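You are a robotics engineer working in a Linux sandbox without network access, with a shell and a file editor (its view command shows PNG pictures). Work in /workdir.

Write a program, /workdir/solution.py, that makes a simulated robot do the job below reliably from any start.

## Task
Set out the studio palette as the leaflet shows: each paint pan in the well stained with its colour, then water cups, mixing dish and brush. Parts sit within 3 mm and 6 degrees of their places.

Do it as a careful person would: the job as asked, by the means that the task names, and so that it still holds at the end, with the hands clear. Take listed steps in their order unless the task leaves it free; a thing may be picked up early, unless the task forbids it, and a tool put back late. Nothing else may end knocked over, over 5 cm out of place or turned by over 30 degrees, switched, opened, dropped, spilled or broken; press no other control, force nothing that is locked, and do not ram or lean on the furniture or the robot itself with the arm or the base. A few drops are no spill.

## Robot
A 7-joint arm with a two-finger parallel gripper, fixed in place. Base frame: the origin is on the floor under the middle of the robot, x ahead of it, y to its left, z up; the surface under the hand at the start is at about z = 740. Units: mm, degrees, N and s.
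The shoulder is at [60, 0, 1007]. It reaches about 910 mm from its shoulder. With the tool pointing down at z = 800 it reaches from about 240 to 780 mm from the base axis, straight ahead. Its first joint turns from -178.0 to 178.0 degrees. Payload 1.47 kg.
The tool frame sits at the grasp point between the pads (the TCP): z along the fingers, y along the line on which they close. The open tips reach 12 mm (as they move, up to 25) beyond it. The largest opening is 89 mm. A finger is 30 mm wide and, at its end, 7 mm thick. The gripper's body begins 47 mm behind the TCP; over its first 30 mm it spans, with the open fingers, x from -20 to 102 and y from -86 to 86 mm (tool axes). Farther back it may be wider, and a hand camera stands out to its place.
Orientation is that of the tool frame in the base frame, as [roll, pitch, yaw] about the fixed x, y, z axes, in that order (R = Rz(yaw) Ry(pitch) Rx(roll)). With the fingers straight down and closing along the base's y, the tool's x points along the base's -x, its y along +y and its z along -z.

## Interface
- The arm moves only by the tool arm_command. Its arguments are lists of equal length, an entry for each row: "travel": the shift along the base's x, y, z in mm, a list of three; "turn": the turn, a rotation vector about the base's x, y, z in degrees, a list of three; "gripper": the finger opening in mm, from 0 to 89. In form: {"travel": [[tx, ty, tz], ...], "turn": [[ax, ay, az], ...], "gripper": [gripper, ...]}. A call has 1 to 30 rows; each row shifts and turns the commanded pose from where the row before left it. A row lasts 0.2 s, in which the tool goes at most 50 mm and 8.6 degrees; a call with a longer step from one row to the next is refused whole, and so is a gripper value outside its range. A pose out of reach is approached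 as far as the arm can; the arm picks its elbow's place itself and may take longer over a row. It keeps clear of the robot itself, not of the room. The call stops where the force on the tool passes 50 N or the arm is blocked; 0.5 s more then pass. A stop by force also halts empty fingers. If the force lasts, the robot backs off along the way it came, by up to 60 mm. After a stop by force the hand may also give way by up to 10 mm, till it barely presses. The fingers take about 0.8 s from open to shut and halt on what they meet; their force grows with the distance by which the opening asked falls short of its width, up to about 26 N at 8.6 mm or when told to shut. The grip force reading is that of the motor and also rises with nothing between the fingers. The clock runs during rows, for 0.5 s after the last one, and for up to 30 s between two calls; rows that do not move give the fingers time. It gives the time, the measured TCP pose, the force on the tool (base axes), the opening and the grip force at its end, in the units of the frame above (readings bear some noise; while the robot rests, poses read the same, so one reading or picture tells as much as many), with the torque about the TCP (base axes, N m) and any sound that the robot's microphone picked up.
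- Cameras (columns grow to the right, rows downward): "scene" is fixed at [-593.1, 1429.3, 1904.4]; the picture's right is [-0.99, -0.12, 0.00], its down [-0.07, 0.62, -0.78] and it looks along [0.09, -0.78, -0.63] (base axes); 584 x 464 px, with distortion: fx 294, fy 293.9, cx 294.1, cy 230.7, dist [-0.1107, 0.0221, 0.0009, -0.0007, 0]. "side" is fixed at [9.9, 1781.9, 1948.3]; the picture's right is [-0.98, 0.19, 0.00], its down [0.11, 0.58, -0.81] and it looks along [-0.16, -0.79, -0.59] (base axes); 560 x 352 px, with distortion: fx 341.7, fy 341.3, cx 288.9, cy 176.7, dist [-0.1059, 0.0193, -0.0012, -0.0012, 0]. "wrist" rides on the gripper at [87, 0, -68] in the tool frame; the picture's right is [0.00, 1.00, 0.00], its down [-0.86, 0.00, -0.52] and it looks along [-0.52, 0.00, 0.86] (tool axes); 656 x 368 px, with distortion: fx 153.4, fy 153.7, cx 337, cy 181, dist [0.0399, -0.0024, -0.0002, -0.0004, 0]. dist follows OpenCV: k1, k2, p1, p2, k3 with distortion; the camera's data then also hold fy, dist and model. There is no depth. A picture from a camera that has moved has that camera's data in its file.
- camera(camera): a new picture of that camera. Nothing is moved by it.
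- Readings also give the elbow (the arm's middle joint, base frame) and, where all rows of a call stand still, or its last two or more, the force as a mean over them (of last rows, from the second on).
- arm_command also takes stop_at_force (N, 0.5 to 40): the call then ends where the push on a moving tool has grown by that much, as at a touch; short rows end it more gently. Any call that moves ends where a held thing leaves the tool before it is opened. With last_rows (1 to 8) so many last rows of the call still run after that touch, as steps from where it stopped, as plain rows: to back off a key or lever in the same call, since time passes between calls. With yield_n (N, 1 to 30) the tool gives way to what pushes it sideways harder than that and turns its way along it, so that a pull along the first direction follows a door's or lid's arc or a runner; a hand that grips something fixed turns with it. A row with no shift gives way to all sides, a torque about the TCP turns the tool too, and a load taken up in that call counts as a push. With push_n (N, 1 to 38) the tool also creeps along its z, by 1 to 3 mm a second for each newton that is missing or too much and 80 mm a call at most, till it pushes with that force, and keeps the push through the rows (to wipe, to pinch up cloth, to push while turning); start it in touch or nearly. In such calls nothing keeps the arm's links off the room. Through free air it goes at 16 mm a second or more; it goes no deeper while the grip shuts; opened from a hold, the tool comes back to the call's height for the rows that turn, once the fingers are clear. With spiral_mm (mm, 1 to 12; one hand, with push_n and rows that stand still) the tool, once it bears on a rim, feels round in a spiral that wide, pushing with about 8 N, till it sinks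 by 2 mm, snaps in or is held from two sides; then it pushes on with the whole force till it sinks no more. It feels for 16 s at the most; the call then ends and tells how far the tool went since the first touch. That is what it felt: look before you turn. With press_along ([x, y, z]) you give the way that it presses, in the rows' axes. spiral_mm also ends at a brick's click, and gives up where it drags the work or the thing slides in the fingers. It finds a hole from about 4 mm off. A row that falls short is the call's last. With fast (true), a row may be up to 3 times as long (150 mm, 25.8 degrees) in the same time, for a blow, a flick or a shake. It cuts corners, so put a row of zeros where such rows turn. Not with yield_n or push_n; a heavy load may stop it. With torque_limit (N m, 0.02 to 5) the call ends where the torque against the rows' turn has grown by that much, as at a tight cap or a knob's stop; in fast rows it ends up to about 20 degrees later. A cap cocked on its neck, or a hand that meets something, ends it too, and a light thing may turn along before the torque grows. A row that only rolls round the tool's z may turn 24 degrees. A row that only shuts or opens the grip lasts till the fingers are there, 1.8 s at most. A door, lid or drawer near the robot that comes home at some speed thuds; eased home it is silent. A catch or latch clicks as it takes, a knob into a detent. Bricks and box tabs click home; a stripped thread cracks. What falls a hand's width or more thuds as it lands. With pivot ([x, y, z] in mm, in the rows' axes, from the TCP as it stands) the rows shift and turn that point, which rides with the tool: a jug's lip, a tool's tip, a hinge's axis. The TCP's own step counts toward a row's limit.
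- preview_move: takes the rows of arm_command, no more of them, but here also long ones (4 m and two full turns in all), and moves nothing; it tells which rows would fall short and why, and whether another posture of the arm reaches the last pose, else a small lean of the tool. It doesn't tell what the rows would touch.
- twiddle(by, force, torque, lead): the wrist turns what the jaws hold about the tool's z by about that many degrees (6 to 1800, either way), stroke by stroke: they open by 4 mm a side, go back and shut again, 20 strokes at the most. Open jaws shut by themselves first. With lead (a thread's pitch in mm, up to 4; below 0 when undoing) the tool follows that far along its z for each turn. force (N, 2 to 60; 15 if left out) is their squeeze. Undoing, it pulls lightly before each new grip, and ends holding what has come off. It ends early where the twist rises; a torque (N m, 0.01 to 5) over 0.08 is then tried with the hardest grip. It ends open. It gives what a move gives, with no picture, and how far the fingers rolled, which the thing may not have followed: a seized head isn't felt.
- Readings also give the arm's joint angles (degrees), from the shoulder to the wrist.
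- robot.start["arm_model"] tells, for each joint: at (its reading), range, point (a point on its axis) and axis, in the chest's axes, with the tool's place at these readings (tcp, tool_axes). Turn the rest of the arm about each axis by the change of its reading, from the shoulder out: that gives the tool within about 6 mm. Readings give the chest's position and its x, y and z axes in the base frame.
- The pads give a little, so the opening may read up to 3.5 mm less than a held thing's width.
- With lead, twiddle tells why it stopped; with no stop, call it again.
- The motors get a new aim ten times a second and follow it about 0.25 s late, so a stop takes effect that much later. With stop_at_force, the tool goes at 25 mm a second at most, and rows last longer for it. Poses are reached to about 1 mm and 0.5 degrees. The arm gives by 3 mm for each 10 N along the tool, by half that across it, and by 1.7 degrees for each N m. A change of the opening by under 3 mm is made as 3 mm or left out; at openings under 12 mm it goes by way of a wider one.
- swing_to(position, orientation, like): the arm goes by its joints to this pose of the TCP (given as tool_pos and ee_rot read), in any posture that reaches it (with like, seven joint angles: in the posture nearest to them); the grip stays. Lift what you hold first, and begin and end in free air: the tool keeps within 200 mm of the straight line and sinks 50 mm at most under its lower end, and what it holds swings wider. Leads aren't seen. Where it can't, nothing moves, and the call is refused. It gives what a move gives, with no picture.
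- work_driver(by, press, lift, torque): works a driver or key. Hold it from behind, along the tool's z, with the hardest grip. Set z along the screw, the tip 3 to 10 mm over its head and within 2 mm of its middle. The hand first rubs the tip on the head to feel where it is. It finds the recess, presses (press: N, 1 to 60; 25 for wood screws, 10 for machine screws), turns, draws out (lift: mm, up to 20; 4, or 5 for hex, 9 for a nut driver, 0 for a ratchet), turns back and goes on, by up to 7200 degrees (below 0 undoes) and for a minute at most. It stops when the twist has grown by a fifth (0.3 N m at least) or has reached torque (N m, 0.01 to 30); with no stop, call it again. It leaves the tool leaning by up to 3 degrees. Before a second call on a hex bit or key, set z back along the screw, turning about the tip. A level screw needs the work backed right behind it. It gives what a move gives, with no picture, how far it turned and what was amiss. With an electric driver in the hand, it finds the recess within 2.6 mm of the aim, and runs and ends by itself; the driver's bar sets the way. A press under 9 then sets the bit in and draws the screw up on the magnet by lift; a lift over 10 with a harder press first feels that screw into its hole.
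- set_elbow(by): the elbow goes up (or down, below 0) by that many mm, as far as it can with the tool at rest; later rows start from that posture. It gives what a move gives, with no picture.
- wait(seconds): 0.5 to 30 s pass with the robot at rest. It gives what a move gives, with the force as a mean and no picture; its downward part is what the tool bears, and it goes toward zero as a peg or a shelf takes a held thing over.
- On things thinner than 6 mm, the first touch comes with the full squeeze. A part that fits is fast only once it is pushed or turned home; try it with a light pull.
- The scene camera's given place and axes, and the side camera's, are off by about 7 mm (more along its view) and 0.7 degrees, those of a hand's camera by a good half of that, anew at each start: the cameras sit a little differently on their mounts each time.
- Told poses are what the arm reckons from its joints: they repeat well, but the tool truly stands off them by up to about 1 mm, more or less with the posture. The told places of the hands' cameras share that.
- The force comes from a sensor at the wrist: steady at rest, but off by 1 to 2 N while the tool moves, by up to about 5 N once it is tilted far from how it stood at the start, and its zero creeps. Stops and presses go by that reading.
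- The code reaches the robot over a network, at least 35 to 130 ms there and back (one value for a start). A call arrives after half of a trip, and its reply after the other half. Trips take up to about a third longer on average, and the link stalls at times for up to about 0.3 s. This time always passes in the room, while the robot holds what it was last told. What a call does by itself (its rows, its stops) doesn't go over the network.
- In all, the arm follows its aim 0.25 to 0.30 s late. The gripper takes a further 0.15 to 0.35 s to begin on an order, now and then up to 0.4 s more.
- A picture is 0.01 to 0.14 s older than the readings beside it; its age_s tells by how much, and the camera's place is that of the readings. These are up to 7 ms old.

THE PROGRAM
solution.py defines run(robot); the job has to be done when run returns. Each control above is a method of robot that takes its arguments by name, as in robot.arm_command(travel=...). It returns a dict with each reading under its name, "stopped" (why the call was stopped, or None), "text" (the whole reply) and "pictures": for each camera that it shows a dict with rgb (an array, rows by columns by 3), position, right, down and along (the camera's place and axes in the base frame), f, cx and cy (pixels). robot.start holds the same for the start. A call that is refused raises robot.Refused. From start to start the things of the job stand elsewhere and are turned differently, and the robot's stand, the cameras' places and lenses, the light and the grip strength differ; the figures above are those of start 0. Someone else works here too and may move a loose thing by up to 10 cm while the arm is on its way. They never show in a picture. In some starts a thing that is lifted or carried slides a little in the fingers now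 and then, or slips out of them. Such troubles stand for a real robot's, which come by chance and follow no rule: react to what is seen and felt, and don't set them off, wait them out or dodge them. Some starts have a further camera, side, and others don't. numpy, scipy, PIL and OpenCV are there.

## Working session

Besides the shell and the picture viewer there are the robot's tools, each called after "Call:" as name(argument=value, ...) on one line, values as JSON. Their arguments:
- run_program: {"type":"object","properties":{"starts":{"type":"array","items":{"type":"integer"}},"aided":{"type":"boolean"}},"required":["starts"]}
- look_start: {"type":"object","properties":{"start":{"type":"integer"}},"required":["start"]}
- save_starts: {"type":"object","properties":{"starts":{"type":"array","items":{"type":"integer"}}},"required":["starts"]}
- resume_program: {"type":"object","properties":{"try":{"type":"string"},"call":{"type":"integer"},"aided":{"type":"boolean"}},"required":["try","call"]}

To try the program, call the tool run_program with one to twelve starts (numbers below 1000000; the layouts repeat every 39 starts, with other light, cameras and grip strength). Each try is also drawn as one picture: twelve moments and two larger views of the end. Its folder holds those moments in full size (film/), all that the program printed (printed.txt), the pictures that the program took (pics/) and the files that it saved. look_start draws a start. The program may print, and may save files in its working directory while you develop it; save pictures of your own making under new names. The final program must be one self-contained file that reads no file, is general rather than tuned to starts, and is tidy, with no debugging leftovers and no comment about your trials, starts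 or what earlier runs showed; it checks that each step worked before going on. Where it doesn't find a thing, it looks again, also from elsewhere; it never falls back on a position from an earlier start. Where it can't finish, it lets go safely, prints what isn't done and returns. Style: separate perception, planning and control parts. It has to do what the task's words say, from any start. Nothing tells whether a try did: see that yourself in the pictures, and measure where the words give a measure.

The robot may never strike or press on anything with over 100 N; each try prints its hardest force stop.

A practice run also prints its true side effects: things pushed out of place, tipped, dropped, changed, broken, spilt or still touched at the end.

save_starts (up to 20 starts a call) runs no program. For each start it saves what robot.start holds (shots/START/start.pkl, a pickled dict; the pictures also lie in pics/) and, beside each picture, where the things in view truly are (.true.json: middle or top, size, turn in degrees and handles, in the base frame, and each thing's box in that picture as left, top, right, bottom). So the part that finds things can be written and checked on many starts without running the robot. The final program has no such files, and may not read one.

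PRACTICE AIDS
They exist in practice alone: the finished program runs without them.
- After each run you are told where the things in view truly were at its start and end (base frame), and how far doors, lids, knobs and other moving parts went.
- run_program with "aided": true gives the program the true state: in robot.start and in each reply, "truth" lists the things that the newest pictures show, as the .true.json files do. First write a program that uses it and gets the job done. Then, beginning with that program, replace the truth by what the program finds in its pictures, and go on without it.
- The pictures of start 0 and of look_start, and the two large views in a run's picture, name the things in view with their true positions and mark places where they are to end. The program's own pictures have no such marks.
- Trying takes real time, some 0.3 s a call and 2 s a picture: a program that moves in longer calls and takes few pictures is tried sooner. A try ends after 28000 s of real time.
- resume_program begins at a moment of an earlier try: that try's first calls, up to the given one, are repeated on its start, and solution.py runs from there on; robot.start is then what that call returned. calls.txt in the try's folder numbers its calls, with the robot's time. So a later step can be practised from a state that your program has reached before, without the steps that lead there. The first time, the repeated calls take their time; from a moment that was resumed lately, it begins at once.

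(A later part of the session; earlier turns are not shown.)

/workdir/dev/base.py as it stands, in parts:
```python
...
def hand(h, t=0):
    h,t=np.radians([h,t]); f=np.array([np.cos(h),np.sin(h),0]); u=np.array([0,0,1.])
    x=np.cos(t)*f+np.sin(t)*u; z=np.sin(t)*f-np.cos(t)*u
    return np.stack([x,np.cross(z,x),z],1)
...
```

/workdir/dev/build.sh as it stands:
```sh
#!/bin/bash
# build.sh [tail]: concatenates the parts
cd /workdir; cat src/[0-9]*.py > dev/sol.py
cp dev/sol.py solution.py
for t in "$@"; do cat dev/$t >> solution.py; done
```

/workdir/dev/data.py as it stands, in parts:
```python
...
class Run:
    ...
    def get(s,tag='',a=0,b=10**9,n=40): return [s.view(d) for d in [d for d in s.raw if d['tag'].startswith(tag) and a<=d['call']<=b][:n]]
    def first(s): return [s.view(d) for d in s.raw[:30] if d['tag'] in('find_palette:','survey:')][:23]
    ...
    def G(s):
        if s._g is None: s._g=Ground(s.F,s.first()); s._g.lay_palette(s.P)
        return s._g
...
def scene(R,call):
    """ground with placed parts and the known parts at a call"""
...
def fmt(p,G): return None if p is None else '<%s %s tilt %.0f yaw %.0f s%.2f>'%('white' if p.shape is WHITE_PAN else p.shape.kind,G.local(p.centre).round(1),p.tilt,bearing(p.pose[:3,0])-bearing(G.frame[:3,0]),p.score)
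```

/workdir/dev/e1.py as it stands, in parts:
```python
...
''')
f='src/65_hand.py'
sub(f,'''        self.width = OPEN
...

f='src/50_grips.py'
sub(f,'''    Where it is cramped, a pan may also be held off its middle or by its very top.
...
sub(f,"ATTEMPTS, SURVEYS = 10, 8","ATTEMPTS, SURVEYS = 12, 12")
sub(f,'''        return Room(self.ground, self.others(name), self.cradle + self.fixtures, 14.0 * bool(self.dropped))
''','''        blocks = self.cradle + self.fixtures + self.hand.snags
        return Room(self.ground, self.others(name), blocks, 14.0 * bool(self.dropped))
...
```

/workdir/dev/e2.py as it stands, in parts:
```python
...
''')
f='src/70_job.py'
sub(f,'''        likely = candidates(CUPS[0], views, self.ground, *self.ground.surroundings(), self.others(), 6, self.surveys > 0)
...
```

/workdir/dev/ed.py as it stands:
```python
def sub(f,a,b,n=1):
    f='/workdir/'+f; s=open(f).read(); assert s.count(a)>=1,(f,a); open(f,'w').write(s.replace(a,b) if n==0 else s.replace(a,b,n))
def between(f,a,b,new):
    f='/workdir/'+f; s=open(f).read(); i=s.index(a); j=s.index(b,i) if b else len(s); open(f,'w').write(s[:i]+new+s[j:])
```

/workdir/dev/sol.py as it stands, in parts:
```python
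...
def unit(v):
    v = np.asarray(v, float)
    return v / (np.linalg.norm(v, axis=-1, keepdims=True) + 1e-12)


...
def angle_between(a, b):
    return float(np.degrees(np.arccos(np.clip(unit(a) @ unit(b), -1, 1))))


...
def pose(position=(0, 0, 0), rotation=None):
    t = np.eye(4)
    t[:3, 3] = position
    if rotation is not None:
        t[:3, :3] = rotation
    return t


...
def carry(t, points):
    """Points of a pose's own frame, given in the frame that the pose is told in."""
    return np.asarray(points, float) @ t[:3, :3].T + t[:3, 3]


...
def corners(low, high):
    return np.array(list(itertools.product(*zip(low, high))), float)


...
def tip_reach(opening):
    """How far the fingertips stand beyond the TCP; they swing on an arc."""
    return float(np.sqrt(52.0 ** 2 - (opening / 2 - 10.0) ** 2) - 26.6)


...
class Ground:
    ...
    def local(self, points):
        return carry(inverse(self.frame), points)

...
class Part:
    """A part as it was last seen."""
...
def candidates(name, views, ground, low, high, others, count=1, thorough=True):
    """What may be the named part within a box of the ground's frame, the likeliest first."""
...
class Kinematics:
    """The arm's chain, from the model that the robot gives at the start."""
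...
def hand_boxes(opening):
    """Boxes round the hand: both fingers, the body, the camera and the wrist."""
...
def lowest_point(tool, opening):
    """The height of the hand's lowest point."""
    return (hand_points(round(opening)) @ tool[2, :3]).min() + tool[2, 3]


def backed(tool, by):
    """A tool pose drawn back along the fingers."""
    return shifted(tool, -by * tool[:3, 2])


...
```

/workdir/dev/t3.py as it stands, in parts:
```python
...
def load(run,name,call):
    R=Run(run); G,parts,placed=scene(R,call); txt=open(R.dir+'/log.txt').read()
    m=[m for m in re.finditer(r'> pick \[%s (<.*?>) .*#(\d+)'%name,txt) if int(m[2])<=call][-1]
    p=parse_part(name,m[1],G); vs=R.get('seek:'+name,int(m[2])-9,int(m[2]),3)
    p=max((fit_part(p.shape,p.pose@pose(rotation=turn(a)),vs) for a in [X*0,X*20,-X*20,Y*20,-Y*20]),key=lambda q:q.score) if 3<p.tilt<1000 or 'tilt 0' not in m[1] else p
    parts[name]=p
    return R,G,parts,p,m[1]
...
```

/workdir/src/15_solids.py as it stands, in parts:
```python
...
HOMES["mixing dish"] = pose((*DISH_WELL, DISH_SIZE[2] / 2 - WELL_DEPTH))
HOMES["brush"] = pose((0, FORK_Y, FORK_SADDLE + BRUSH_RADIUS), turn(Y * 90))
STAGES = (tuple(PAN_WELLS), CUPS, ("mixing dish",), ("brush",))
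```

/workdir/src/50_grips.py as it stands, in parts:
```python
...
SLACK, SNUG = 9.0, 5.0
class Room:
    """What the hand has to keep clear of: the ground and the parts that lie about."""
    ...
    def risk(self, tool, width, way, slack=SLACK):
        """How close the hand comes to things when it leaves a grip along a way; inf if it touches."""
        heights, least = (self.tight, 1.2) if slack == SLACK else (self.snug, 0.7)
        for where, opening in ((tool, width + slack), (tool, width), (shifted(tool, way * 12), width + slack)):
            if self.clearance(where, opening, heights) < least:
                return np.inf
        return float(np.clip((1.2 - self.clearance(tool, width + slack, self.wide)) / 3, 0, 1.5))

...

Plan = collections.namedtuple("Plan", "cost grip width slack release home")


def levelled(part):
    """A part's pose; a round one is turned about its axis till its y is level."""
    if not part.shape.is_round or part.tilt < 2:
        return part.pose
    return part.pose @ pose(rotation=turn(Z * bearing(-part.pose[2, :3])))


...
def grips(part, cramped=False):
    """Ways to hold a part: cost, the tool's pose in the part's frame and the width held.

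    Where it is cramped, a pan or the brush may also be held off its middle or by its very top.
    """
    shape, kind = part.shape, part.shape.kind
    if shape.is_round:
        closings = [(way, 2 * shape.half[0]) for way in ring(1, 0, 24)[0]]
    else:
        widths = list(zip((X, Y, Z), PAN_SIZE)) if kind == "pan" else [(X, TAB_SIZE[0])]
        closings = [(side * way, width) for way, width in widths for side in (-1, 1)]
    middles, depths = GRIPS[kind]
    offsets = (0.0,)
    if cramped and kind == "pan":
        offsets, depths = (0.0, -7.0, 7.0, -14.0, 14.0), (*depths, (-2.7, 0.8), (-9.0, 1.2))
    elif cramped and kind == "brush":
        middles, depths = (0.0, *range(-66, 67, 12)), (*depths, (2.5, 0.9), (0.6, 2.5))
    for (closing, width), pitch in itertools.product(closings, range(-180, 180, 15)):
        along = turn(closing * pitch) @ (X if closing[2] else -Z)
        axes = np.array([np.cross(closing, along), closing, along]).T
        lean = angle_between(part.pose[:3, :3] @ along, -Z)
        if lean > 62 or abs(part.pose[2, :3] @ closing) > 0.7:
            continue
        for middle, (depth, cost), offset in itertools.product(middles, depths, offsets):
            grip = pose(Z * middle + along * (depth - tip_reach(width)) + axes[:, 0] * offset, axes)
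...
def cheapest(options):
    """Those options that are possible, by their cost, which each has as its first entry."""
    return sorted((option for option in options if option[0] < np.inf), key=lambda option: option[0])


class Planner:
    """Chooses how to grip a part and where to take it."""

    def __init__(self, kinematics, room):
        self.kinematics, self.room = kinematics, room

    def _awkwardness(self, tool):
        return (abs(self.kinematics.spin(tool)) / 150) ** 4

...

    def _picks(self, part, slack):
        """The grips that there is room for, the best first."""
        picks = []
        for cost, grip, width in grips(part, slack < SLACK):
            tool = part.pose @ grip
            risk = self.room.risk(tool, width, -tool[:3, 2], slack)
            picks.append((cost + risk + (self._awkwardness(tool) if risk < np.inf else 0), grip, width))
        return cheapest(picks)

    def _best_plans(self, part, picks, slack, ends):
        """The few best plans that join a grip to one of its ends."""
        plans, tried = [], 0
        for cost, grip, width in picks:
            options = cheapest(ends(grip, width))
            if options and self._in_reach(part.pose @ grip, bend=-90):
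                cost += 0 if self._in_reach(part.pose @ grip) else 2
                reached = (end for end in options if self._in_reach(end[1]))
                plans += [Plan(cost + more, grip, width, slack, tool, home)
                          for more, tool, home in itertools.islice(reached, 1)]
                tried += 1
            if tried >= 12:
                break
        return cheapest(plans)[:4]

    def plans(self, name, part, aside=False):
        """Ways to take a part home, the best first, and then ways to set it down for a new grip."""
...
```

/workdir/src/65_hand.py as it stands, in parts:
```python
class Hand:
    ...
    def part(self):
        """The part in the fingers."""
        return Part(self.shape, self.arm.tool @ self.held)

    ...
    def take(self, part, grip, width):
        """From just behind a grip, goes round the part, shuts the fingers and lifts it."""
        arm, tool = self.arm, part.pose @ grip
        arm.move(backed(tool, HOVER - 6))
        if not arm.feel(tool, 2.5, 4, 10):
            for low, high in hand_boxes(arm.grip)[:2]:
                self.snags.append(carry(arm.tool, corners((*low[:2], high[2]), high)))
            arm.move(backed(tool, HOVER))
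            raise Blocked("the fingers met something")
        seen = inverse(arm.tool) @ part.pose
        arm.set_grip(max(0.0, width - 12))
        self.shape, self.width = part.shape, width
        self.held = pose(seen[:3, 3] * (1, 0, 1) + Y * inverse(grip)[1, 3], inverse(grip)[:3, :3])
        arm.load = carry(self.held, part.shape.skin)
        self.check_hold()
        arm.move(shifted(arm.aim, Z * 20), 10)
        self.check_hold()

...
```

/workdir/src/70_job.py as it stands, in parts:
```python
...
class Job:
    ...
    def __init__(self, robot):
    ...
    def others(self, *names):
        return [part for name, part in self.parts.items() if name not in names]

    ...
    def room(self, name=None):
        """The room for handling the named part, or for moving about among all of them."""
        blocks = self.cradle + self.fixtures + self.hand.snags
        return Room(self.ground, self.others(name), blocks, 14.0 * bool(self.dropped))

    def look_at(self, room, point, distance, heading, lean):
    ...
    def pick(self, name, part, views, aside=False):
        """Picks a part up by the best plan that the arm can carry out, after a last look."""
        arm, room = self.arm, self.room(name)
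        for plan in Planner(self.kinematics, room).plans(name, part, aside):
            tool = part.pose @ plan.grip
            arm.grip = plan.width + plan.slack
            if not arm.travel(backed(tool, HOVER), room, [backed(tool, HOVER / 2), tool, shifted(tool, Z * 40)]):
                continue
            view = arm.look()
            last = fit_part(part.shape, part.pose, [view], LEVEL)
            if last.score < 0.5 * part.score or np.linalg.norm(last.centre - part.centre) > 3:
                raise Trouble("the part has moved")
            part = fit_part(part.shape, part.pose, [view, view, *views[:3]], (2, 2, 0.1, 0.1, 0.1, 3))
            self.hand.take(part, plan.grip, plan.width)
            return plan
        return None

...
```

View /workdir/view/a.png

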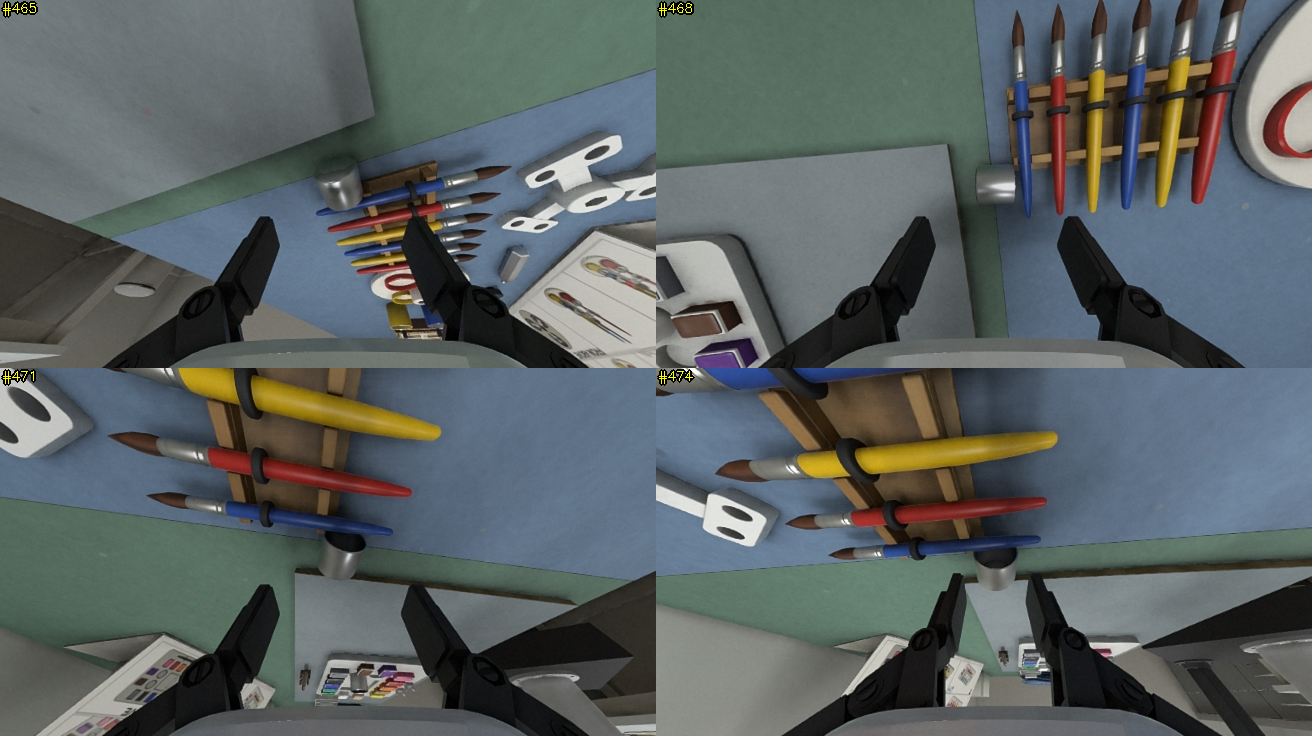

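```bash
cd /workdir/dev && export OMP_NUM_THREADS=1 && cat > e3.py <<'E'
from ed import *
f='src/65_hand.py'
sub(f,'''            for low, high in hand_boxes(arm.grip)[:2]:
                self.snags.append(carry(arm.tool, corners((*low[:2], high[2]), high)))
''','''            self.snags.append(Snag(carry(tool, Z * tip_reach(width)), tool[:3, 1], lowest_point(arm.tool, arm.grip)))
''')
f='src/50_grips.py'
sub(f,'''Plan = collections.namedtuple("Plan", "cost grip width slack release home")
''','''Plan = collections.namedtuple("Plan", "cost grip width slack release home")
# A grip that failed: where the fingertips were bound for, their line of closing and the height at which they stopped.
Snag = collections.namedtuple("Snag", "aim closing height")
''')
sub(f,'''    Where it is cramped, a pan or the brush may also be held off its middle or by its very top.
''','''    Where it is cramped, it may also be held off its middle or by its very top.
''')
sub(f,'''    elif cramped and kind == "brush":
''','''    elif cramped and kind == "cup":
        middles = (0.0, -7.0, 7.0, -13.0, 13.0)
    elif cramped and kind == "brush":
''')
sub(f,'''    def __init__(self, kinematics, room):
        self.kinematics, self.room = kinematics, room
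''','''    def __init__(self, kinematics, room, snags=()):
        self.kinematics, self.room, self.snags = kinematics, room, snags
''')
between(f,'    def _picks(self, part, slack):','    def _best_plans(','''    def _would_snag(self, tool, width):
        aim = carry(tool, Z * tip_reach(width))
        return any(np.linalg.norm((aim - snag.aim)[:2]) < 5.5 and abs(tool[:3, 1] @ snag.closing) > 0.9
                   and lowest_point(tool, width) < snag.height + 1 for snag in self.snags)

    def _picks(self, part, slack):
        """The grips that there is room for, the best first. Less is known of the ground far from the palette."""
        picks = []
        for cost, grip, width in grips(part, slack < SLACK):
            tool = part.pose @ grip
            cost += self.room.risk(tool, width, -tool[:3, 2], slack)
            if cost < np.inf and not self._would_snag(tool, width):
                outward = unit(part.centre - self.room.hub)[:2] @ (carry(tool, Z * tip_reach(width)) - part.centre)[:2]
                picks.append((cost + self._awkwardness(tool) + outward / 50, grip, width))
        return cheapest(picks)

''')
f='src/70_job.py'
sub(f,'''        blocks = self.cradle + self.fixtures + self.hand.snags
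        return Room(self.ground, self.others(name), blocks, 14.0 * bool(self.dropped))
''','''        return Room(self.ground, self.others(name), self.cradle + self.fixtures, 14.0 * bool(self.dropped))
''')
sub(f,"Planner(self.kinematics, room).plans(","Planner(self.kinematics, room, self.hand.snags).plans(")
E
python3 e3.py && cd .. && dev/build.sh log.py trace.py && cd dev && cat > t51.py <<'E'
from data import *
st=pickle.load(open(glob.glob('/workdir/shots/*/start.pkl')[0],'rb')); K=Kinematics(st)
R=Run('021_start137'); G,parts,placed=scene(R,470); vs=R.get('',463,471); others=[p for n,p in parts.items() if n!='second cup']
loc=np.array((413,127.)); p=candidates('second cup',vs,G,loc-10,loc+10,[])[0]; p=Part(p.shape,levelled(p),p.score); print(fmt(p,G),(p.pose[:3,2]@G.frame[:3,:3]).round(2))
snags=[]
for i in range(7):
    t0=time.time(); pl=next(Planner(K,Room(G,others),snags).plans('second cup',p),None)
    if pl is None: print(None); break
    tool=p.pose@pl.grip; aim=carry(tool,Z*tip_reach(pl.width))
    print(round(pl.cost,1),G.local(aim).round(1),pl.slack,pl.grip[:3,2].round(2),'rel lean %.0f'%angle_between(pl.release[:3,2],-Z),'%.1fs'%(time.time()-t0))
    snags.append(Snag(aim,tool[:3,1],lowest_point(backed(tool,11),47)))
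E
python3 t51.py; ./lg.sh 021_start136 552 590 | grep -v "off \|palette_nearby\|lay_palette\|shot" | cut -c1-170 | head -40; ./lg.sh 021_start121 635 660 | grep "sits_right.*brush\|doubt\|look V\|lower"
```

```text
<cup [412.9 126.6  -5. ] tilt 90 yaw -18 s0.42> [ 0.99 -0.11  0.  ]
4.1 [411.4 126.8 -10.8] 9.0 [ 0.97 -0.   -0.26] rel lean 55 1.1s
3.3 [413.1 127.9  -7.2] 9.0 [ 0.87  0.5  -0.  ] rel lean 30 0.4s
4.0 [417.2 126.2  -9.2] 9.0 [ 0.71 -0.    0.71] rel lean 45 0.3s
5.4 [405.3 127.5  -7.4] 5.0 [ 0.97 -0.   -0.26] rel lean 55 2.5s
5.5 [424.3 125.4 -10.8] 5.0 [ 0.97 -0.   -0.26] rel lean 55 1.9s
1.9 [398.5 128.2 -10.8] 5.0 [ 0.97 -0.   -0.26] rel lean 15 1.7s
3.8 [406.1 128.6  -7.2] 5.0 [ 0.87  0.5  -0.  ] rel lean 30 1.3s
<<<<< confirmed <dish [-264.9 54.7 2.0] tilt 0 yaw 184 s0.64> best <dish [-264.9 54.7 2.0] tilt 0 yaw 184 s0.64>
<<<< look_closely [<dish [-264.9 54.7 2.0] tilt 0 yaw 184 s0.64> [V V]]
<<< seek [<dish [-264.9 54.7 2.0] tilt 0 yaw 184 s0.64> [V V]]
<<< is_home False
>>> pick [mixing dish <dish [-264.9 54.7 2.0] tilt 0 yaw 184 s0.64> [V V]] #552 1286s
  #554 3  [498.1 295.0 828.3] [180.0 0.3 4.2] F [-0.5 0.0 -0.6] w 16.0 0.0
>>>> take [<dish [-265.0 54.6 1.9] tilt 0 yaw 184 s0.65> [0.0 0.0 29.5] 7.00] #555 1290s
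  #556 1  [498.8 295.2 822.8] [-179.9 0.3 4.2] F [-0.6 -0.1 -0.5] w 16.0 0.1
  #557 8 sf4} [498.1 294.9 794.7] [180.0 0.3 4.1] F [-0.4 -0.1 -0.4] w 16.0 0.0
  #558 1  [498.2 295.0 794.8] [180.0 0.3 4.1] F [-0.3 0.0 -0.3] w 8.0 27.8 mF: [-0.5 -0.07 -0.38]
  #559 3  [498.7 295.1 815.6] [-179.9 0.3 4.1] F [-0.5 -0.1 -1.0] w 1.2 2.4
!!!! take TROUBLE the part is not in the fingers
!!! pick TROUBLE the part is not in the fingers
!! bring_home TROUBLE the part is not in the fingers
>> free_the_hand [mixing dish] #559 1295s
  #560 1  [498.6 295.0 814.5] [-179.9 0.2 4.1] F [-0.6 -0.1 -0.6] w 16.0 0.1 mF: [-0.51 -0.15 -0.52]
  #561 3  [498.7 295.0 827.0] [-179.9 0.2 4.1] F [-0.7 0.0 -0.5] w 16.0 0.1
  #562 1  [498.4 295.2 848.7] [-179.9 0.2 4.2] F [-0.8 -0.2 0.0] w 16.0 0.1
<< free_the_hand None
>> bring_home [mixing dish] #562 1297s
<<< clear_the_way False
>>> seek [mixing dish <dish [-265.0 55.2 2.0] tilt 0 yaw 184 s0.00>] #562 1297s
>>>> look_closely [mixing dish <dish [-265.0 55.2 2.0] tilt 0 yaw 184 s0.00>] #562 1297s
  #564 3  [496.5 295.9 836.6] [-179.9 0.3 -15.9] F [-0.6 -0.2 -0.3] w 88.8 0.1
  #567 14  [499.3 293.5 837.2] [179.8 0.3 84.1] F [-0.7 0.0 -0.6] w 88.8 0.1
<<<<< confirmed <dish [-264.9 54.5 2.0] tilt 0 yaw 184 s0.64> best <dish [-264.9 54.5 2.0] tilt 0 yaw 184 s0.64>
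<<<< look_closely [<dish [-264.9 54.5 2.0] tilt 0 yaw 184 s0.64> [V V]]
<<< seek [<dish [-264.9 54.5 2.0] tilt 0 yaw 184 s0.64> [V V]]
<<< is_home False
>>> pick [mixing dish <dish [-264.9 54.5 2.0] tilt 0 yaw 184 s0.64> [V V]] #568 1303s
  #570 13  [499.5 295.1 829.2] [-179.9 0.3 4.1] F [-0.6 -0.2 -0.5] w 16.4 0.1
>>>> take [<dish [-264.8 54.5 1.9] tilt 0 yaw 184 s0.66> [0.0 0.0 29.5] 7.00] #571 1308s
  #572 1  [499.6 295.1 822.6] [-179.9 0.3 4.2] F [-0.7 -0.2 -0.2] w 16.4 0.1
  #573 8 sf4} [499.3 295.6 794.2] [-179.9 0.3 4.2] F [-0.5 0.0 -0.3] w 16.4 0.0
  #574 1  [499.1 295.7 795.1] [-179.9 0.3 4.2] F [-0.6 -0.1 -0.5] w 8.0 27.8 mF: [-0.56 -0.13 -0.53]
  #575 3  [499.6 295.2 814.9] [-179.9 0.3 4.2] F [-0.5 0.0 -0.8] w 8.0 28.2
<<<< take None [-0.3 0.0 28.8]
<<< pick <plan 0.1 w7+9 tz[0.0 0.0 -1.0] home>
>>> put_home [mixing dish <plan 0.1 w7+9 tz[0.0 0.0 -1.0] home>] #575 1314s
  #577 8  [444.0 60.1 815.6] [179.8 0.2 -0.2] F [-0.7 -0.1 -1.1] w 8.0 27.8
<<<< lower -0.48
<<<< sits_right True brush [<brush [-0.6 -114.3 10.9] tilt 90 yaw -0 s0.68>] [1.5 0.  0. ]
> doubtful [] #640 1489s
  #643 shot 153 doubtful:
  #646 shot 154 doubtful:
  #649 shot 155 doubtful:
  #652 shot 156 doubtful:
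<< sits_right False brush [<brush [-2.1 -116.7 10.9] tilt 90 yaw -0 s0.67> <brush [-3.2 -117.1 10.4] tilt 89 yaw -40 s0.67>] [3.4 0.5 1.7]
< doubtful [brush] (None '')
<<<< sits_right True brush [<brush [-0.5 -115.0 10.9] tilt 90 yaw -0 s0.71> <brush [-0.5 -115.2 10.4] tilt 91 yaw 253 s0.73>] [1.9 0.5 1.1]
EVENTS staged black #131; staged black #153; staged orange #395; staged second cup #520; staged second cup #542; doubtful ['brush'] #652
```

View /workdir/runs/021_start121/film.png

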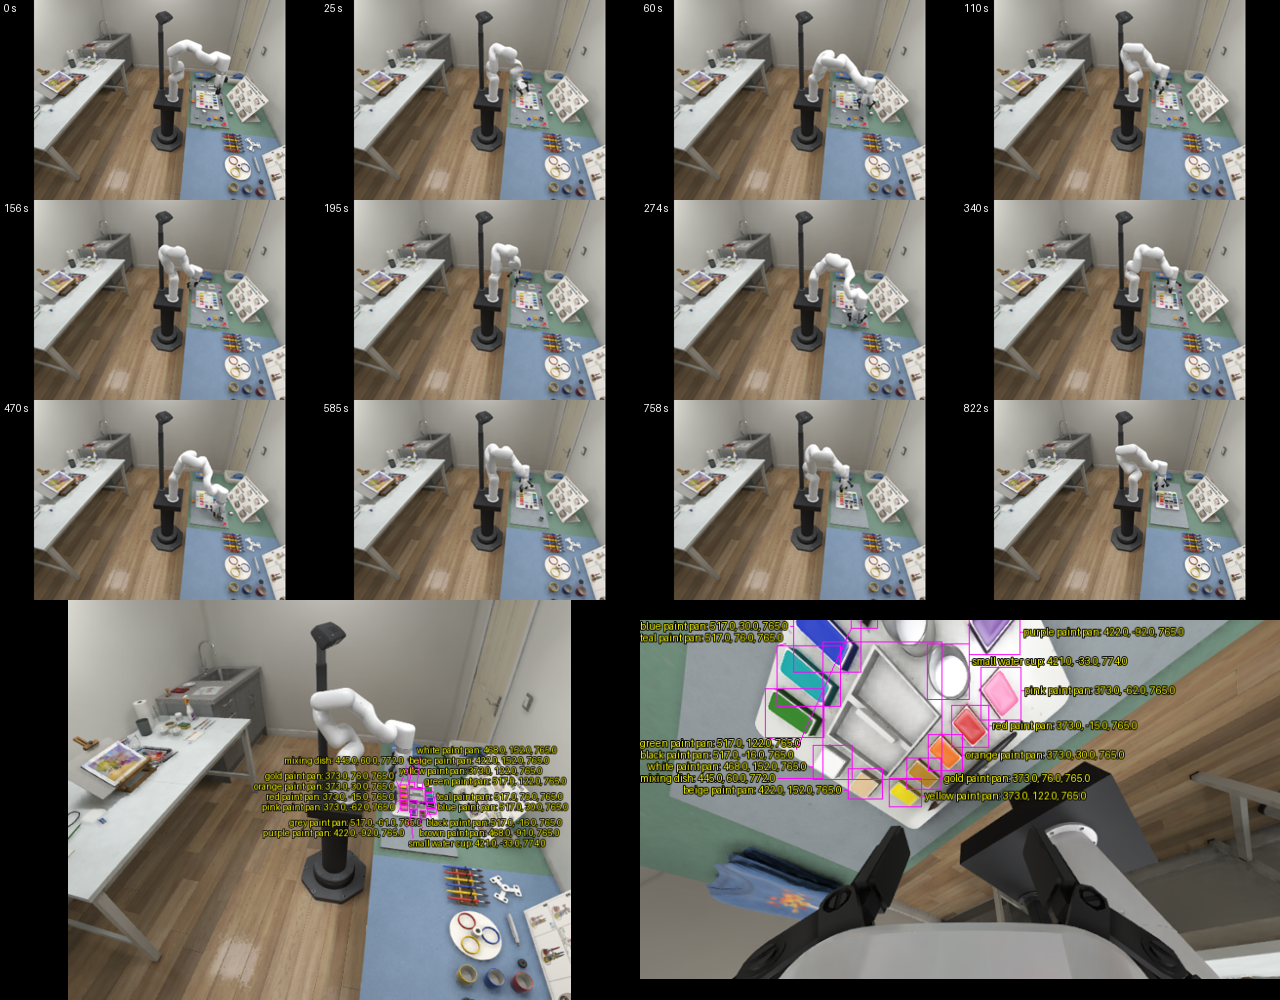

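```bash
cd /workdir && grep -h "sits_right.*brush" runs/021*/log.txt runs/019*/log.txt | sed -E 's/.*sits_right (\w+) brush.*\] (\[[^]]*\])$/\1 \2/' | tr '\n' ' '; ls runs/021_start121; cat runs/021_start121/printed.txt | head
```

```text
True [0.6 0.  0.3] True [2.6 1.1 2. ] True [1.5 0.  0. ] False [3.4 0.5 1.7] True [1.9 0.5 1.1] True [0.7 0.  0.6] True [1.7 0.3 0.6] True [0.4 0.  0.3] True [2.3 0.8 1.2] True [0.7 0.  0.2] True [1.8 0.8 2. ] True [0.1 0.  0. ] True [1.1 0.4 0.4] True [0.3 0.  0.2] True [2.2 0.9 1.5] True [0.7 0.  0.3] True [0.8 0.4 0.4] True [1.2 0.  0.2] True [1.  0.  0.1] True [0.6 0.  0.1] True [2.6 0.3 1.8] False [2.4 0.  0.2] True [1.  0.5 1. ] True [1.9 0.3 0.7] True [1.  0.  0.3] True [1.5 0.7 1.8] True [0.8 0.  0. ] True [1.6 1.2 0.6] True [0.5 0.  0.1] True [2.4 1.1 1.9] True [0.2 0.  0. ] True [2.  0.7 2. ] True [1.  0.  0.1] True [1.5 0.4 1.6] cal.pkl
calls.txt
film
film.png
log.txt
pics
printed.txt
shots.pkl
solution.py
The palette is set out.
1515s #660 doubtful ['brush'] #652
```

```bash
cd /workdir && for r in runs/01[6-9]* runs/02*; do grep -m1 -h "^<<*< confirmed <brush" $r/log.txt | sed -E 's/.*confirmed <brush \[([^]]*)\].*/\1/' ; done | awk '{printf "(%s %s %s) ", $1,$2,$3}'; echo; python3 - <<'E'
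import glob,json
names=set()
for f in glob.glob('/workdir/shots/*/pics/*.true.json')[:300]+glob.glob('/workdir/start0/pics/*.json'):
    d=json.load(open(f))
    if isinstance(d,dict): d=d.get('things',d.get('truth',[]))
    for t in d:
        if isinstance(t,dict): names.add(t.get('name'))
print(names)
E
```

```text
(0.1, 142.4, 0.4) (0.7, 142.7, 0.9) (1.3, 142.5, 0.5) (0.5, 142.1, -0.1) (0.1, 142.4, 0.4) (1.2, 142.6, 0.8) (0.6, 142.2, -0.5) (0.9, 142.7, 0.8) (0.3, 142.6, 0.7) (0.7, 142.4, -0.1) (1.3, 143.0, 0.9) (1.0, 142.8, 0.8) (0.2, 142.7, 0.7) (0.6, 142.4, 0.5) (0.5, 142.7, 1.0) (1.5, 143.5, 1.5) (0.4, 142.6, 0.4) (-0.0, 142.2, 0.2) (0.9, 142.6, 0.7) (0.6, 142.5, 0.5) (0.1, 142.3, 0.7) (1.1, 142.4, 0.7) (1.2, 143.0, 0.8) (-2.5, 144.7, 1.3) (0.8, 142.4, -0.4) (0.4, 142.6, 0.7) (0.1, 142.8, 0.9) (-0.2, 142.2, 0.5) (0.7, 142.7, 0.3) (0.8, 142.5, 0.2) (-0.3, 143.2, 1.0) (0.5, 142.7, 0.2) (0.2, 142.0, -0.7) (0.0, 142.0, 0.2) (0.9, 142.0, 0.4) (1.2, 142.6, 0.6) (0.8, 142.6, 0.6) (0.5, 142.8, 0.4) (0.8, 142.7, 0.4) 
{'pink paint pan', 'purple paint pan', 'gold paint pan', 'brown paint pan', 'teal paint pan', 'green paint pan', 'red paint pan', 'yellow paint pan', 'black paint pan', 'beige paint pan', 'orange paint pan', 'small water cup', 'grey paint pan', 'white paint pan', 'mixing dish', 'blue paint pan'}
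```

```bash
cd /workdir && sed -i 's/HOMES\["brush"\] = pose((0, FORK_Y/HOMES["brush"] = pose((0.5, FORK_Y/' src/15_solids.py && dev/build.sh log.py trace.py && grep -n 'HOMES\["brush"\]' solution.py && df -h /workdir | tail -1
```

```text
374:HOMES["brush"] = pose((0.5, FORK_Y, FORK_SADDLE + BRUSH_RADIUS), turn(Y * 90))
/dev/vda        252G   11G   71G  14% /
```

Call:
run_program(starts=[162,164,177,193,178,181,170,168])

```text
start 162: the program ran to its end; ended at 971 s after 719 calls; force stops 0; side effects: none; picture: runs/022_start162/film.png
truly, at the start (base frame, mm): green paint pan middle [627.0, 117.0, 748.0], turned 128.0 degrees; teal paint pan middle [666.0, 163.0, 754.0], turned 74.0 degrees; blue paint pan middle [569.0, 100.0, 759.0], turned -97.0 degrees; black paint pan middle [146.0, 406.0, 753.0], turned -7.0 degrees; grey paint pan middle [592.0, 237.0, 759.0], turned 153.0 degrees; brown paint pan middle [16.0, 539.0, 753.0], turned 42.0 degrees; purple paint pan middle [354.0, 682.0, 759.0], turned -113.0 degrees; pink paint pan middle [304.0, 751.0, 759.0], turned -113.0 degrees; red paint pan middle [537.0, 286.0, 759.0], turned -83.0 degrees; orange paint pan middle [437.0, 219.0, 759.0], turned 153.0 degrees; gold paint pan middle [675.0, 299.0, 759.0], turned 36.0 degrees; yellow paint pan middle [116.0, 653.0, 759.0], turned 179.0 degrees; beige paint pan middle [172.0, 592.0, 759.0], turned -54.0 degrees; white paint pan middle [634.0, 439.0, 759.0], turned 124.0 degrees; mixing dish middle [251.0, 668.0, 766.0], turned -41.0 degrees; small water cup middle [361.0, 240.0, 768.0], turned -90.0 degrees
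truly, at the end (base frame, mm): green paint pan middle [385.0, 558.0, 765.0], turned 135.0 degrees; teal paint pan middle [418.0, 526.0, 765.0], turned -45.0 degrees; blue paint pan middle [450.0, 493.0, 765.0], turned -45.0 degrees; black paint pan middle [483.0, 461.0, 765.0], turned 135.0 degrees; grey paint pan middle [516.0, 428.0, 765.0], turned -45.0 degrees; brown paint pan middle [502.0, 372.0, 765.0], turned -135.0 degrees; purple paint pan middle [470.0, 340.0, 765.0], turned -135.0 degrees; pink paint pan middle [414.0, 326.0, 765.0], turned 135.0 degrees; red paint pan middle [381.0, 358.0, 765.0], turned -45.0 degrees; orange paint pan middle [348.0, 391.0, 765.0], turned -45.0 degrees; gold paint pan middle [316.0, 424.0, 765.0], turned 135.0 degrees; yellow paint pan middle [284.0, 457.0, 765.0], turned 135.0 degrees; beige paint pan middle [297.0, 512.0, 765.0], turned -135.0 degrees; white paint pan middle [330.0, 545.0, 765.0], turned 45.0 degrees; mixing dish middle [379.0, 463.0, 772.0], turned -45.0 degrees; small water cup middle [462.0, 414.0, 774.0], turned -15.0 degrees
The palette is set out.
1318s #719 pick:teal the part has moved #188; short 4.9 white #307; short 5.4 white #312

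start 164: the program ran to its end; ended at 858 s after 678 calls; force stops 0; side effects: none; picture: runs/022_start164/film.png
truly, at the start (base frame, mm): green paint pan middle [558.0, 279.0, 759.0], turned -135.0 degrees; teal paint pan middle [451.0, 216.0, 759.0], turned 50.0 degrees; blue paint pan middle [583.0, 221.0, 753.0], turned -21.0 degrees; black paint pan middle [93.0, 530.0, 759.0], turned -53.0 degrees; grey paint pan middle [482.0, 293.0, 759.0], turned 64.0 degrees; brown paint pan middle [249.0, 796.0, 759.0], turned -103.0 degrees; purple paint pan middle [145.0, 619.0, 759.0], turned -41.0 degrees; pink paint pan middle [-18.0, 619.0, 759.0], turned -135.0 degrees; red paint pan middle [272.0, 320.0, 759.0], turned 86.0 degrees; orange paint pan middle [371.0, 230.0, 759.0], turned 100.0 degrees; gold paint pan middle [664.0, 293.0, 748.0], turned -49.0 degrees; yellow paint pan middle [60.0, 764.0, 759.0], turned 67.0 degrees; beige paint pan middle [101.0, 663.0, 759.0], turned -54.0 degrees; white paint pan middle [614.0, 483.0, 755.0], turned 10.0 degrees; mixing dish middle [180.0, 739.0, 766.0], turned -41.0 degrees; small water cup middle [648.0, 425.0, 768.0], turned -153.0 degrees
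truly, at the end (base frame, mm): green paint pan middle [315.0, 628.0, 765.0], turned 135.0 degrees; teal paint pan middle [347.0, 597.0, 765.0], turned -45.0 degrees; blue paint pan middle [380.0, 563.0, 765.0], turned 135.0 degrees; black paint pan middle [412.0, 531.0, 765.0], turned -45.0 degrees; grey paint pan middle [445.0, 498.0, 765.0], turned 135.0 degrees; brown paint pan middle [432.0, 443.0, 765.0], turned -135.0 degrees; purple paint pan middle [399.0, 410.0, 765.0], turned 45.0 degrees; pink paint pan middle [343.0, 397.0, 765.0], turned 135.0 degrees; red paint pan middle [311.0, 429.0, 765.0], turned 135.0 degrees; orange paint pan middle [278.0, 462.0, 765.0], turned 135.0 degrees; gold paint pan middle [246.0, 494.0, 765.0], turned -45.0 degrees; yellow paint pan middle [213.0, 527.0, 765.0], turned -45.0 degrees; beige paint pan middle [226.0, 582.0, 765.0], turned -135.0 degrees; white paint pan middle [259.0, 615.0, 765.0], turned 45.0 degrees; mixing dish middle [308.0, 534.0, 772.0], turned -45.0 degrees; small water cup middle [391.0, 484.0, 774.0], turned -63.0 degrees
The palette is set out.
1266s #678 put_home:beige the arm was stopped on its way #275; set_down:gold the arm was stopped on its way #434

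start 177: the program ran to its end; ended at 801 s after 618 calls; force stops 0; side effects: none; picture: runs/022_start177/film.png
truly, at the start (base frame, mm): green paint pan middle [702.0, 204.0, 755.0], turned 45.0 degrees; teal paint pan middle [528.0, 199.0, 759.0], turned 3.0 degrees; blue paint pan middle [611.0, 109.0, 754.0], turned -138.0 degrees; black paint pan middle [328.0, 727.0, 759.0], turned -10.0 degrees; grey paint pan middle [540.0, 117.0, 759.0], turned -46.0 degrees; brown paint pan middle [149.0, 463.0, 759.0], turned -158.0 degrees; purple paint pan middle [373.0, 677.0, 759.0], turned -94.0 degrees; pink paint pan middle [5.0, 586.0, 755.0], turned 67.0 degrees; red paint pan middle [607.0, 432.0, 759.0], turned 62.0 degrees; orange paint pan middle [392.0, 203.0, 759.0], turned -120.0 degrees; gold paint pan middle [630.0, 286.0, 759.0], turned -34.0 degrees; yellow paint pan middle [170.0, 728.0, 759.0], turned -20.0 degrees; beige paint pan middle [121.0, 672.0, 759.0], turned 18.0 degrees; white paint pan middle [559.0, 311.0, 759.0], turned -36.0 degrees; mixing dish middle [251.0, 668.0, 766.0], turned -41.0 degrees; small water cup middle [274.0, 316.0, 768.0], turned 83.0 degrees
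truly, at the end (base frame, mm): green paint pan middle [385.0, 558.0, 765.0], turned -45.0 degrees; teal paint pan middle [418.0, 526.0, 765.0], turned -45.0 degrees; blue paint pan middle [450.0, 493.0, 765.0], turned -45.0 degrees; black paint pan middle [483.0, 461.0, 765.0], turned 135.0 degrees; grey paint pan middle [515.0, 428.0, 765.0], turned 135.0 degrees; brown paint pan middle [502.0, 373.0, 765.0], turned -135.0 degrees; purple paint pan middle [470.0, 340.0, 765.0], turned -135.0 degrees; pink paint pan middle [414.0, 326.0, 765.0], turned -45.0 degrees; red paint pan middle [381.0, 359.0, 765.0], turned 134.0 degrees; orange paint pan middle [348.0, 392.0, 765.0], turned -45.0 degrees; gold paint pan middle [316.0, 424.0, 765.0], turned -45.0 degrees; yellow paint pan middle [284.0, 457.0, 765.0], turned -45.0 degrees; beige paint pan middle [297.0, 511.0, 765.0], turned -135.0 degrees; white paint pan middle [330.0, 544.0, 765.0], turned 45.0 degrees; mixing dish middle [378.0, 463.0, 772.0], turned -45.0 degrees; small water cup middle [462.0, 415.0, 774.0], turned 143.0 degrees
The palette is set out.
1241s #618

start 193: the program ran to its end; ended at 997 s after 791 calls; force stops 0; side effects: none; picture: runs/022_start193/film.png
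truly, at the start (base frame, mm): green paint pan middle [619.0, 171.0, 759.0], turned 131.0 degrees; teal paint pan middle [777.0, 187.0, 759.0], turned -164.0 degrees; blue paint pan middle [682.0, 221.0, 759.0], turned -68.0 degrees; black paint pan middle [196.0, 414.0, 759.0], turned -89.0 degrees; grey paint pan middle [748.0, 127.0, 759.0], turned 40.0 degrees; brown paint pan middle [284.0, 316.0, 759.0], turned -149.0 degrees; purple paint pan middle [261.0, 672.0, 759.0], turned 71.0 degrees; pink paint pan middle [92.0, 527.0, 756.0], turned -159.0 degrees; red paint pan middle [658.0, 390.0, 759.0], turned 23.0 degrees; orange paint pan middle [510.0, 49.0, 753.0], turned 48.0 degrees; gold paint pan middle [558.0, 114.0, 759.0], turned -101.0 degrees; yellow paint pan middle [152.0, 612.0, 748.0], turned 22.0 degrees; beige paint pan middle [199.0, 643.0, 754.0], turned 171.0 degrees; white paint pan middle [368.0, 223.0, 759.0], turned 21.0 degrees; mixing dish middle [322.0, 598.0, 766.0], turned -41.0 degrees; small water cup middle [742.0, 362.0, 763.0], turned 83.0 degrees
truly, at the end (base frame, mm): green paint pan middle [455.0, 487.0, 765.0], turned 135.0 degrees; teal paint pan middle [489.0, 454.0, 765.0], turned 135.0 degrees; blue paint pan middle [521.0, 422.0, 765.0], turned -45.0 degrees; black paint pan middle [553.0, 389.0, 765.0], turned -45.0 degrees; grey paint pan middle [586.0, 356.0, 765.0], turned 135.0 degrees; brown paint pan middle [573.0, 301.0, 765.0], turned -135.0 degrees; purple paint pan middle [540.0, 268.0, 765.0], turned 45.0 degrees; pink paint pan middle [484.0, 255.0, 765.0], turned 135.0 degrees; red paint pan middle [452.0, 288.0, 765.0], turned -45.0 degrees; orange paint pan middle [419.0, 320.0, 765.0],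 turned 134.0 degrees; gold paint pan middle [386.0, 353.0, 765.0], turned -45.0 degrees; yellow paint pan middle [354.0, 386.0, 765.0], turned -45.0 degrees; beige paint pan middle [368.0, 441.0, 765.0], turned -135.0 degrees; white paint pan middle [400.0, 474.0, 765.0], turned 45.0 degrees; mixing dish middle [449.0, 392.0, 772.0], turned -45.0 degrees; small water cup middle [532.0, 342.0, 774.0], turned 94.0 degrees
The palette is set out.
1504s #791 survey missing ['second cup'] #150; survey missing [] #210; pick:first cup the part has moved #630; pick:first cup the part has moved #642; jiggled 1.2 #705

start 178: the program ran to its end; ended at 806 s after 627 calls; force stops 0; side effects: none; picture: runs/022_start178/film.png
truly, at the start (base frame, mm): green paint pan middle [427.0, -455.0, 754.0], turned 46.0 degrees; teal paint pan middle [374.0, -320.0, 759.0], turned 123.0 degrees; blue paint pan middle [436.0, -391.0, 759.0], turned 10.0 degrees; black paint pan middle [286.0, 1.0, 759.0], turned 168.0 degrees; grey paint pan middle [315.0, -399.0, 759.0], turned -91.0 degrees; brown paint pan middle [317.0, 120.0, 759.0], turned -26.0 degrees; purple paint pan middle [416.0, 175.0, 759.0], turned 81.0 degrees; pink paint pan middle [271.0, 257.0, 759.0], turned 135.0 degrees; red paint pan middle [252.0, -439.0, 753.0], turned 7.0 degrees; orange paint pan middle [636.0, -301.0, 748.0], turned -2.0 degrees; gold paint pan middle [527.0, -362.0, 759.0], turned -170.0 degrees; yellow paint pan middle [412.0, 224.0, 759.0], turned 111.0 degrees; beige paint pan middle [471.0, 308.0, 756.0], turned 55.0 degrees; white paint pan middle [639.0, -242.0, 753.0], turned 3.0 degrees; mixing dish middle [500.0, 195.0, 766.0], turned -86.0 degrees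; small water cup middle [541.0, -432.0, 768.0], turned 97.0 degrees
truly, at the end (base frame, mm): green paint pan middle [517.0, 22.0, 765.0], turned 90.0 degrees; teal paint pan middle [517.0, -24.0, 765.0], turned 90.0 degrees; blue paint pan middle [517.0, -70.0, 765.0], turned -90.0 degrees; black paint pan middle [517.0, -116.0, 765.0], turned -91.0 degrees; grey paint pan middle [517.0, -162.0, 765.0], turned -90.0 degrees; brown paint pan middle [468.0, -192.0, 765.0], turned 0.0 degrees; purple paint pan middle [422.0, -192.0, 765.0], turned 0.0 degrees; pink paint pan middle [373.0, -162.0, 765.0], turned 90.0 degrees; red paint pan middle [373.0, -116.0, 765.0], turned 90.0 degrees; orange paint pan middle [373.0, -70.0, 765.0], turned 90.0 degrees; gold paint pan middle [373.0, -24.0, 765.0], turned -90.0 degrees; yellow paint pan middle [373.0, 22.0, 765.0], turned 90.0 degrees; beige paint pan middle [422.0, 52.0, 765.0], turned 0.0 degrees; white paint pan middle [468.0, 52.0, 765.0], turned 0.0 degrees; mixing dish middle [445.0, -40.0, 772.0], turned -90.0 degrees; small water cup middle [470.0, -134.0, 774.0], turned -158.0 degrees
The palette is set out.
1228s #627 doubtful ['white'] #545

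start 181: the program ran to its end; ended at 757 s after 606 calls; force stops 0; side effects: none; picture: runs/022_start181/film.png
truly, at the start (base frame, mm): green paint pan middle [549.0, 73.0, 759.0], turned -41.0 degrees; teal paint pan middle [634.0, 17.0, 759.0], turned -168.0 degrees; blue paint pan middle [587.0, 115.0, 759.0], turned -124.0 degrees; black paint pan middle [146.0, 285.0, 755.0], turned 158.0 degrees; grey paint pan middle [512.0, 7.0, 759.0], turned 25.0 degrees; brown paint pan middle [96.0, 376.0, 759.0], turned 176.0 degrees; purple paint pan middle [380.0, 541.0, 759.0], turned 137.0 degrees; pink paint pan middle [30.0, 432.0, 759.0], turned 77.0 degrees; red paint pan middle [481.0, -68.0, 753.0], turned 162.0 degrees; orange paint pan middle [612.0, 313.0, 759.0], turned -110.0 degrees; gold paint pan middle [726.0, 87.0, 755.0], turned 55.0 degrees; yellow paint pan middle [110.0, 489.0, 759.0], turned -115.0 degrees; beige paint pan middle [172.0, 450.0, 759.0], turned -54.0 degrees; white paint pan middle [448.0, 47.0, 759.0], turned -142.0 degrees; mixing dish middle [238.0, 513.0, 766.0], turned 148.0 degrees; small water cup middle [506.0, 134.0, 768.0], turned -119.0 degrees
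truly, at the end (base frame, mm): green paint pan middle [385.0, 416.0, 765.0], turned -45.0 degrees; teal paint pan middle [418.0, 384.0, 765.0], turned 135.0 degrees; blue paint pan middle [450.0, 351.0, 765.0], turned 135.0 degrees; black paint pan middle [484.0, 319.0, 765.0], turned 135.0 degrees; grey paint pan middle [515.0, 287.0, 765.0], turned 135.0 degrees; brown paint pan middle [502.0, 231.0, 765.0], turned -135.0 degrees; purple paint pan middle [470.0, 198.0, 765.0], turned -135.0 degrees; pink paint pan middle [414.0, 184.0, 765.0], turned -45.0 degrees; red paint pan middle [382.0, 217.0, 765.0], turned -45.0 degrees; orange paint pan middle [349.0, 249.0, 765.0], turned 135.0 degrees; gold paint pan middle [316.0, 282.0, 765.0], turned 135.0 degrees; yellow paint pan middle [283.0, 314.0, 765.0], turned 135.0 degrees; beige paint pan middle [297.0, 370.0, 765.0], turned -135.0 degrees; white paint pan middle [330.0, 403.0, 765.0], turned -135.0 degrees; mixing dish middle [378.0, 321.0, 772.0], turned 135.0 degrees; small water cup middle [462.0, 272.0, 774.0], turned -29.0 degrees
The palette is set out.
1176s #606 pick:gold the part has moved #340

start 170: the program ran to its end; ended at 999 s after 769 calls; force stops 0; side effects: none; picture: runs/022_start170/film.png
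truly, at the start (base frame, mm): green paint pan middle [327.0, -411.0, 748.0], turned 69.0 degrees; teal paint pan middle [402.0, -410.0, 753.0], turned -168.0 degrees; blue paint pan middle [365.0, -287.0, 759.0], turned 117.0 degrees; black paint pan middle [278.0, 131.0, 759.0], turned -133.0 degrees; grey paint pan middle [424.0, -306.0, 759.0], turned 2.0 degrees; brown paint pan middle [608.0, 162.0, 759.0], turned 165.0 degrees; purple paint pan middle [318.0, 190.0, 759.0], turned -118.0 degrees; pink paint pan middle [332.0, 322.0, 759.0], turned -19.0 degrees; red paint pan middle [637.0, -271.0, 748.0], turned 174.0 degrees; orange paint pan middle [245.0, -210.0, 753.0], turned -167.0 degrees; gold paint pan middle [478.0, -318.0, 759.0], turned -2.0 degrees; yellow paint pan middle [375.0, 363.0, 755.0], turned -174.0 degrees; beige paint pan middle [452.0, 333.0, 759.0], turned -91.0 degrees; white paint pan middle [556.0, -299.0, 759.0], turned 144.0 degrees; mixing dish middle [500.0, 245.0, 766.0], turned -86.0 degrees; small water cup middle [586.0, -200.0, 768.0], turned -58.0 degrees
truly, at the end (base frame, mm): green paint pan middle [516.0, 70.0, 765.0], turned 90.0 degrees; teal paint pan middle [516.0, 25.0, 765.0], turned 89.0 degrees; blue paint pan middle [515.0, -21.0, 765.0], turned 90.0 degrees; black paint pan middle [515.0, -67.0, 765.0], turned -90.0 degrees; grey paint pan middle [515.0, -113.0, 765.0], turned 90.0 degrees; brown paint pan middle [466.0, -142.0, 765.0], turned 0.0 degrees; purple paint pan middle [420.0, -143.0, 765.0], turned 0.0 degrees; pink paint pan middle [371.0, -113.0, 765.0], turned -90.0 degrees; red paint pan middle [371.0, -66.0, 765.0], turned -90.0 degrees; orange paint pan middle [372.0, -20.0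, 765.0], turned -90.0 degrees; gold paint pan middle [372.0, 26.0, 765.0], turned 89.0 degrees; yellow paint pan middle [372.0, 72.0, 765.0], turned 90.0 degrees; beige paint pan middle [421.0, 102.0, 765.0], turned 0.0 degrees; white paint pan middle [467.0, 101.0, 765.0], turned 179.0 degrees; mixing dish middle [444.0, 9.0, 772.0], turned -90.0 degrees; small water cup middle [466.0, -86.0, 774.0], turned -30.0 degrees
The palette is set out.
1489s #769 put_home:beige the arm was stopped on its way #274; set_down:orange the arm was stopped on its way #478; jiggled -0.8 #637; short 5.3 mixing dish #711; slid mixing dish [-0.2 -0.1  5.5] p-0.4 #713; slid mixing dish [-0.2 -0.1  5.5] p-0.3 #715

start 168: the program ran to its end; ended at 826 s after 628 calls; force stops 0; side effects: none; picture: runs/022_start168/film.png
truly, at the start (base frame, mm): green paint pan middle [620.0, 144.0, 759.0], turned -41.0 degrees; teal paint pan middle [567.0, 91.0, 759.0], turned -52.0 degrees; blue paint pan middle [740.0, 175.0, 759.0], turned -170.0 degrees; black paint pan middle [280.0, 318.0, 759.0], turned -6.0 degrees; grey paint pan middle [663.0, 180.0, 759.0], turned 7.0 degrees; brown paint pan middle [232.0, 366.0, 759.0], turned 13.0 degrees; purple paint pan middle [112.0, 568.0, 753.0], turned 123.0 degrees; pink paint pan middle [283.0, 684.0, 759.0], turned 134.0 degrees; red paint pan middle [422.0, 154.0, 756.0], turned -76.0 degrees; orange paint pan middle [789.0, 211.0, 759.0], turned 51.0 degrees; gold paint pan middle [688.0, 81.0, 759.0], turned 6.0 degrees; yellow paint pan middle [232.0, 576.0, 759.0], turned 146.0 degrees; beige paint pan middle [204.0, 623.0, 759.0], turned 178.0 degrees; white paint pan middle [677.0, 256.0, 759.0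], turned 41.0 degrees; mixing dish middle [322.0, 598.0, 766.0], turned -41.0 degrees; small water cup middle [535.0, 153.0, 768.0], turned 47.0 degrees
truly, at the end (base frame, mm): green paint pan middle [457.0, 485.0, 765.0], turned -45.0 degrees; teal paint pan middle [489.0, 452.0, 765.0], turned -46.0 degrees; blue paint pan middle [521.0, 420.0, 765.0], turned 135.0 degrees; black paint pan middle [553.0, 387.0, 765.0], turned 134.0 degrees; grey paint pan middle [585.0, 354.0, 765.0], turned 134.0 degrees; brown paint pan middle [572.0, 298.0, 765.0], turned 45.0 degrees; purple paint pan middle [538.0, 266.0, 765.0], turned 45.0 degrees; pink paint pan middle [482.0, 253.0, 765.0], turned 134.0 degrees; red paint pan middle [450.0, 286.0, 765.0], turned -46.0 degrees; orange paint pan middle [418.0, 319.0, 765.0], turned -45.0 degrees; gold paint pan middle [386.0, 352.0, 765.0], turned -46.0 degrees; yellow paint pan middle [354.0, 384.0, 765.0], turned 134.0 degrees; beige paint pan middle [367.0, 441.0, 765.0], turned 44.0 degrees; white paint pan middle [401.0, 472.0, 765.0], turned 45.0 degrees; mixing dish middle [449.0, 390.0, 772.0], turned -46.0 degrees; small water cup middle [497.0, 307.0, 774.0], turned 106.0 degrees
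The palette is set out.
1265s #628 jiggled -0.4 #508; unseated brush #602; doubtful ['brush'] #620
```

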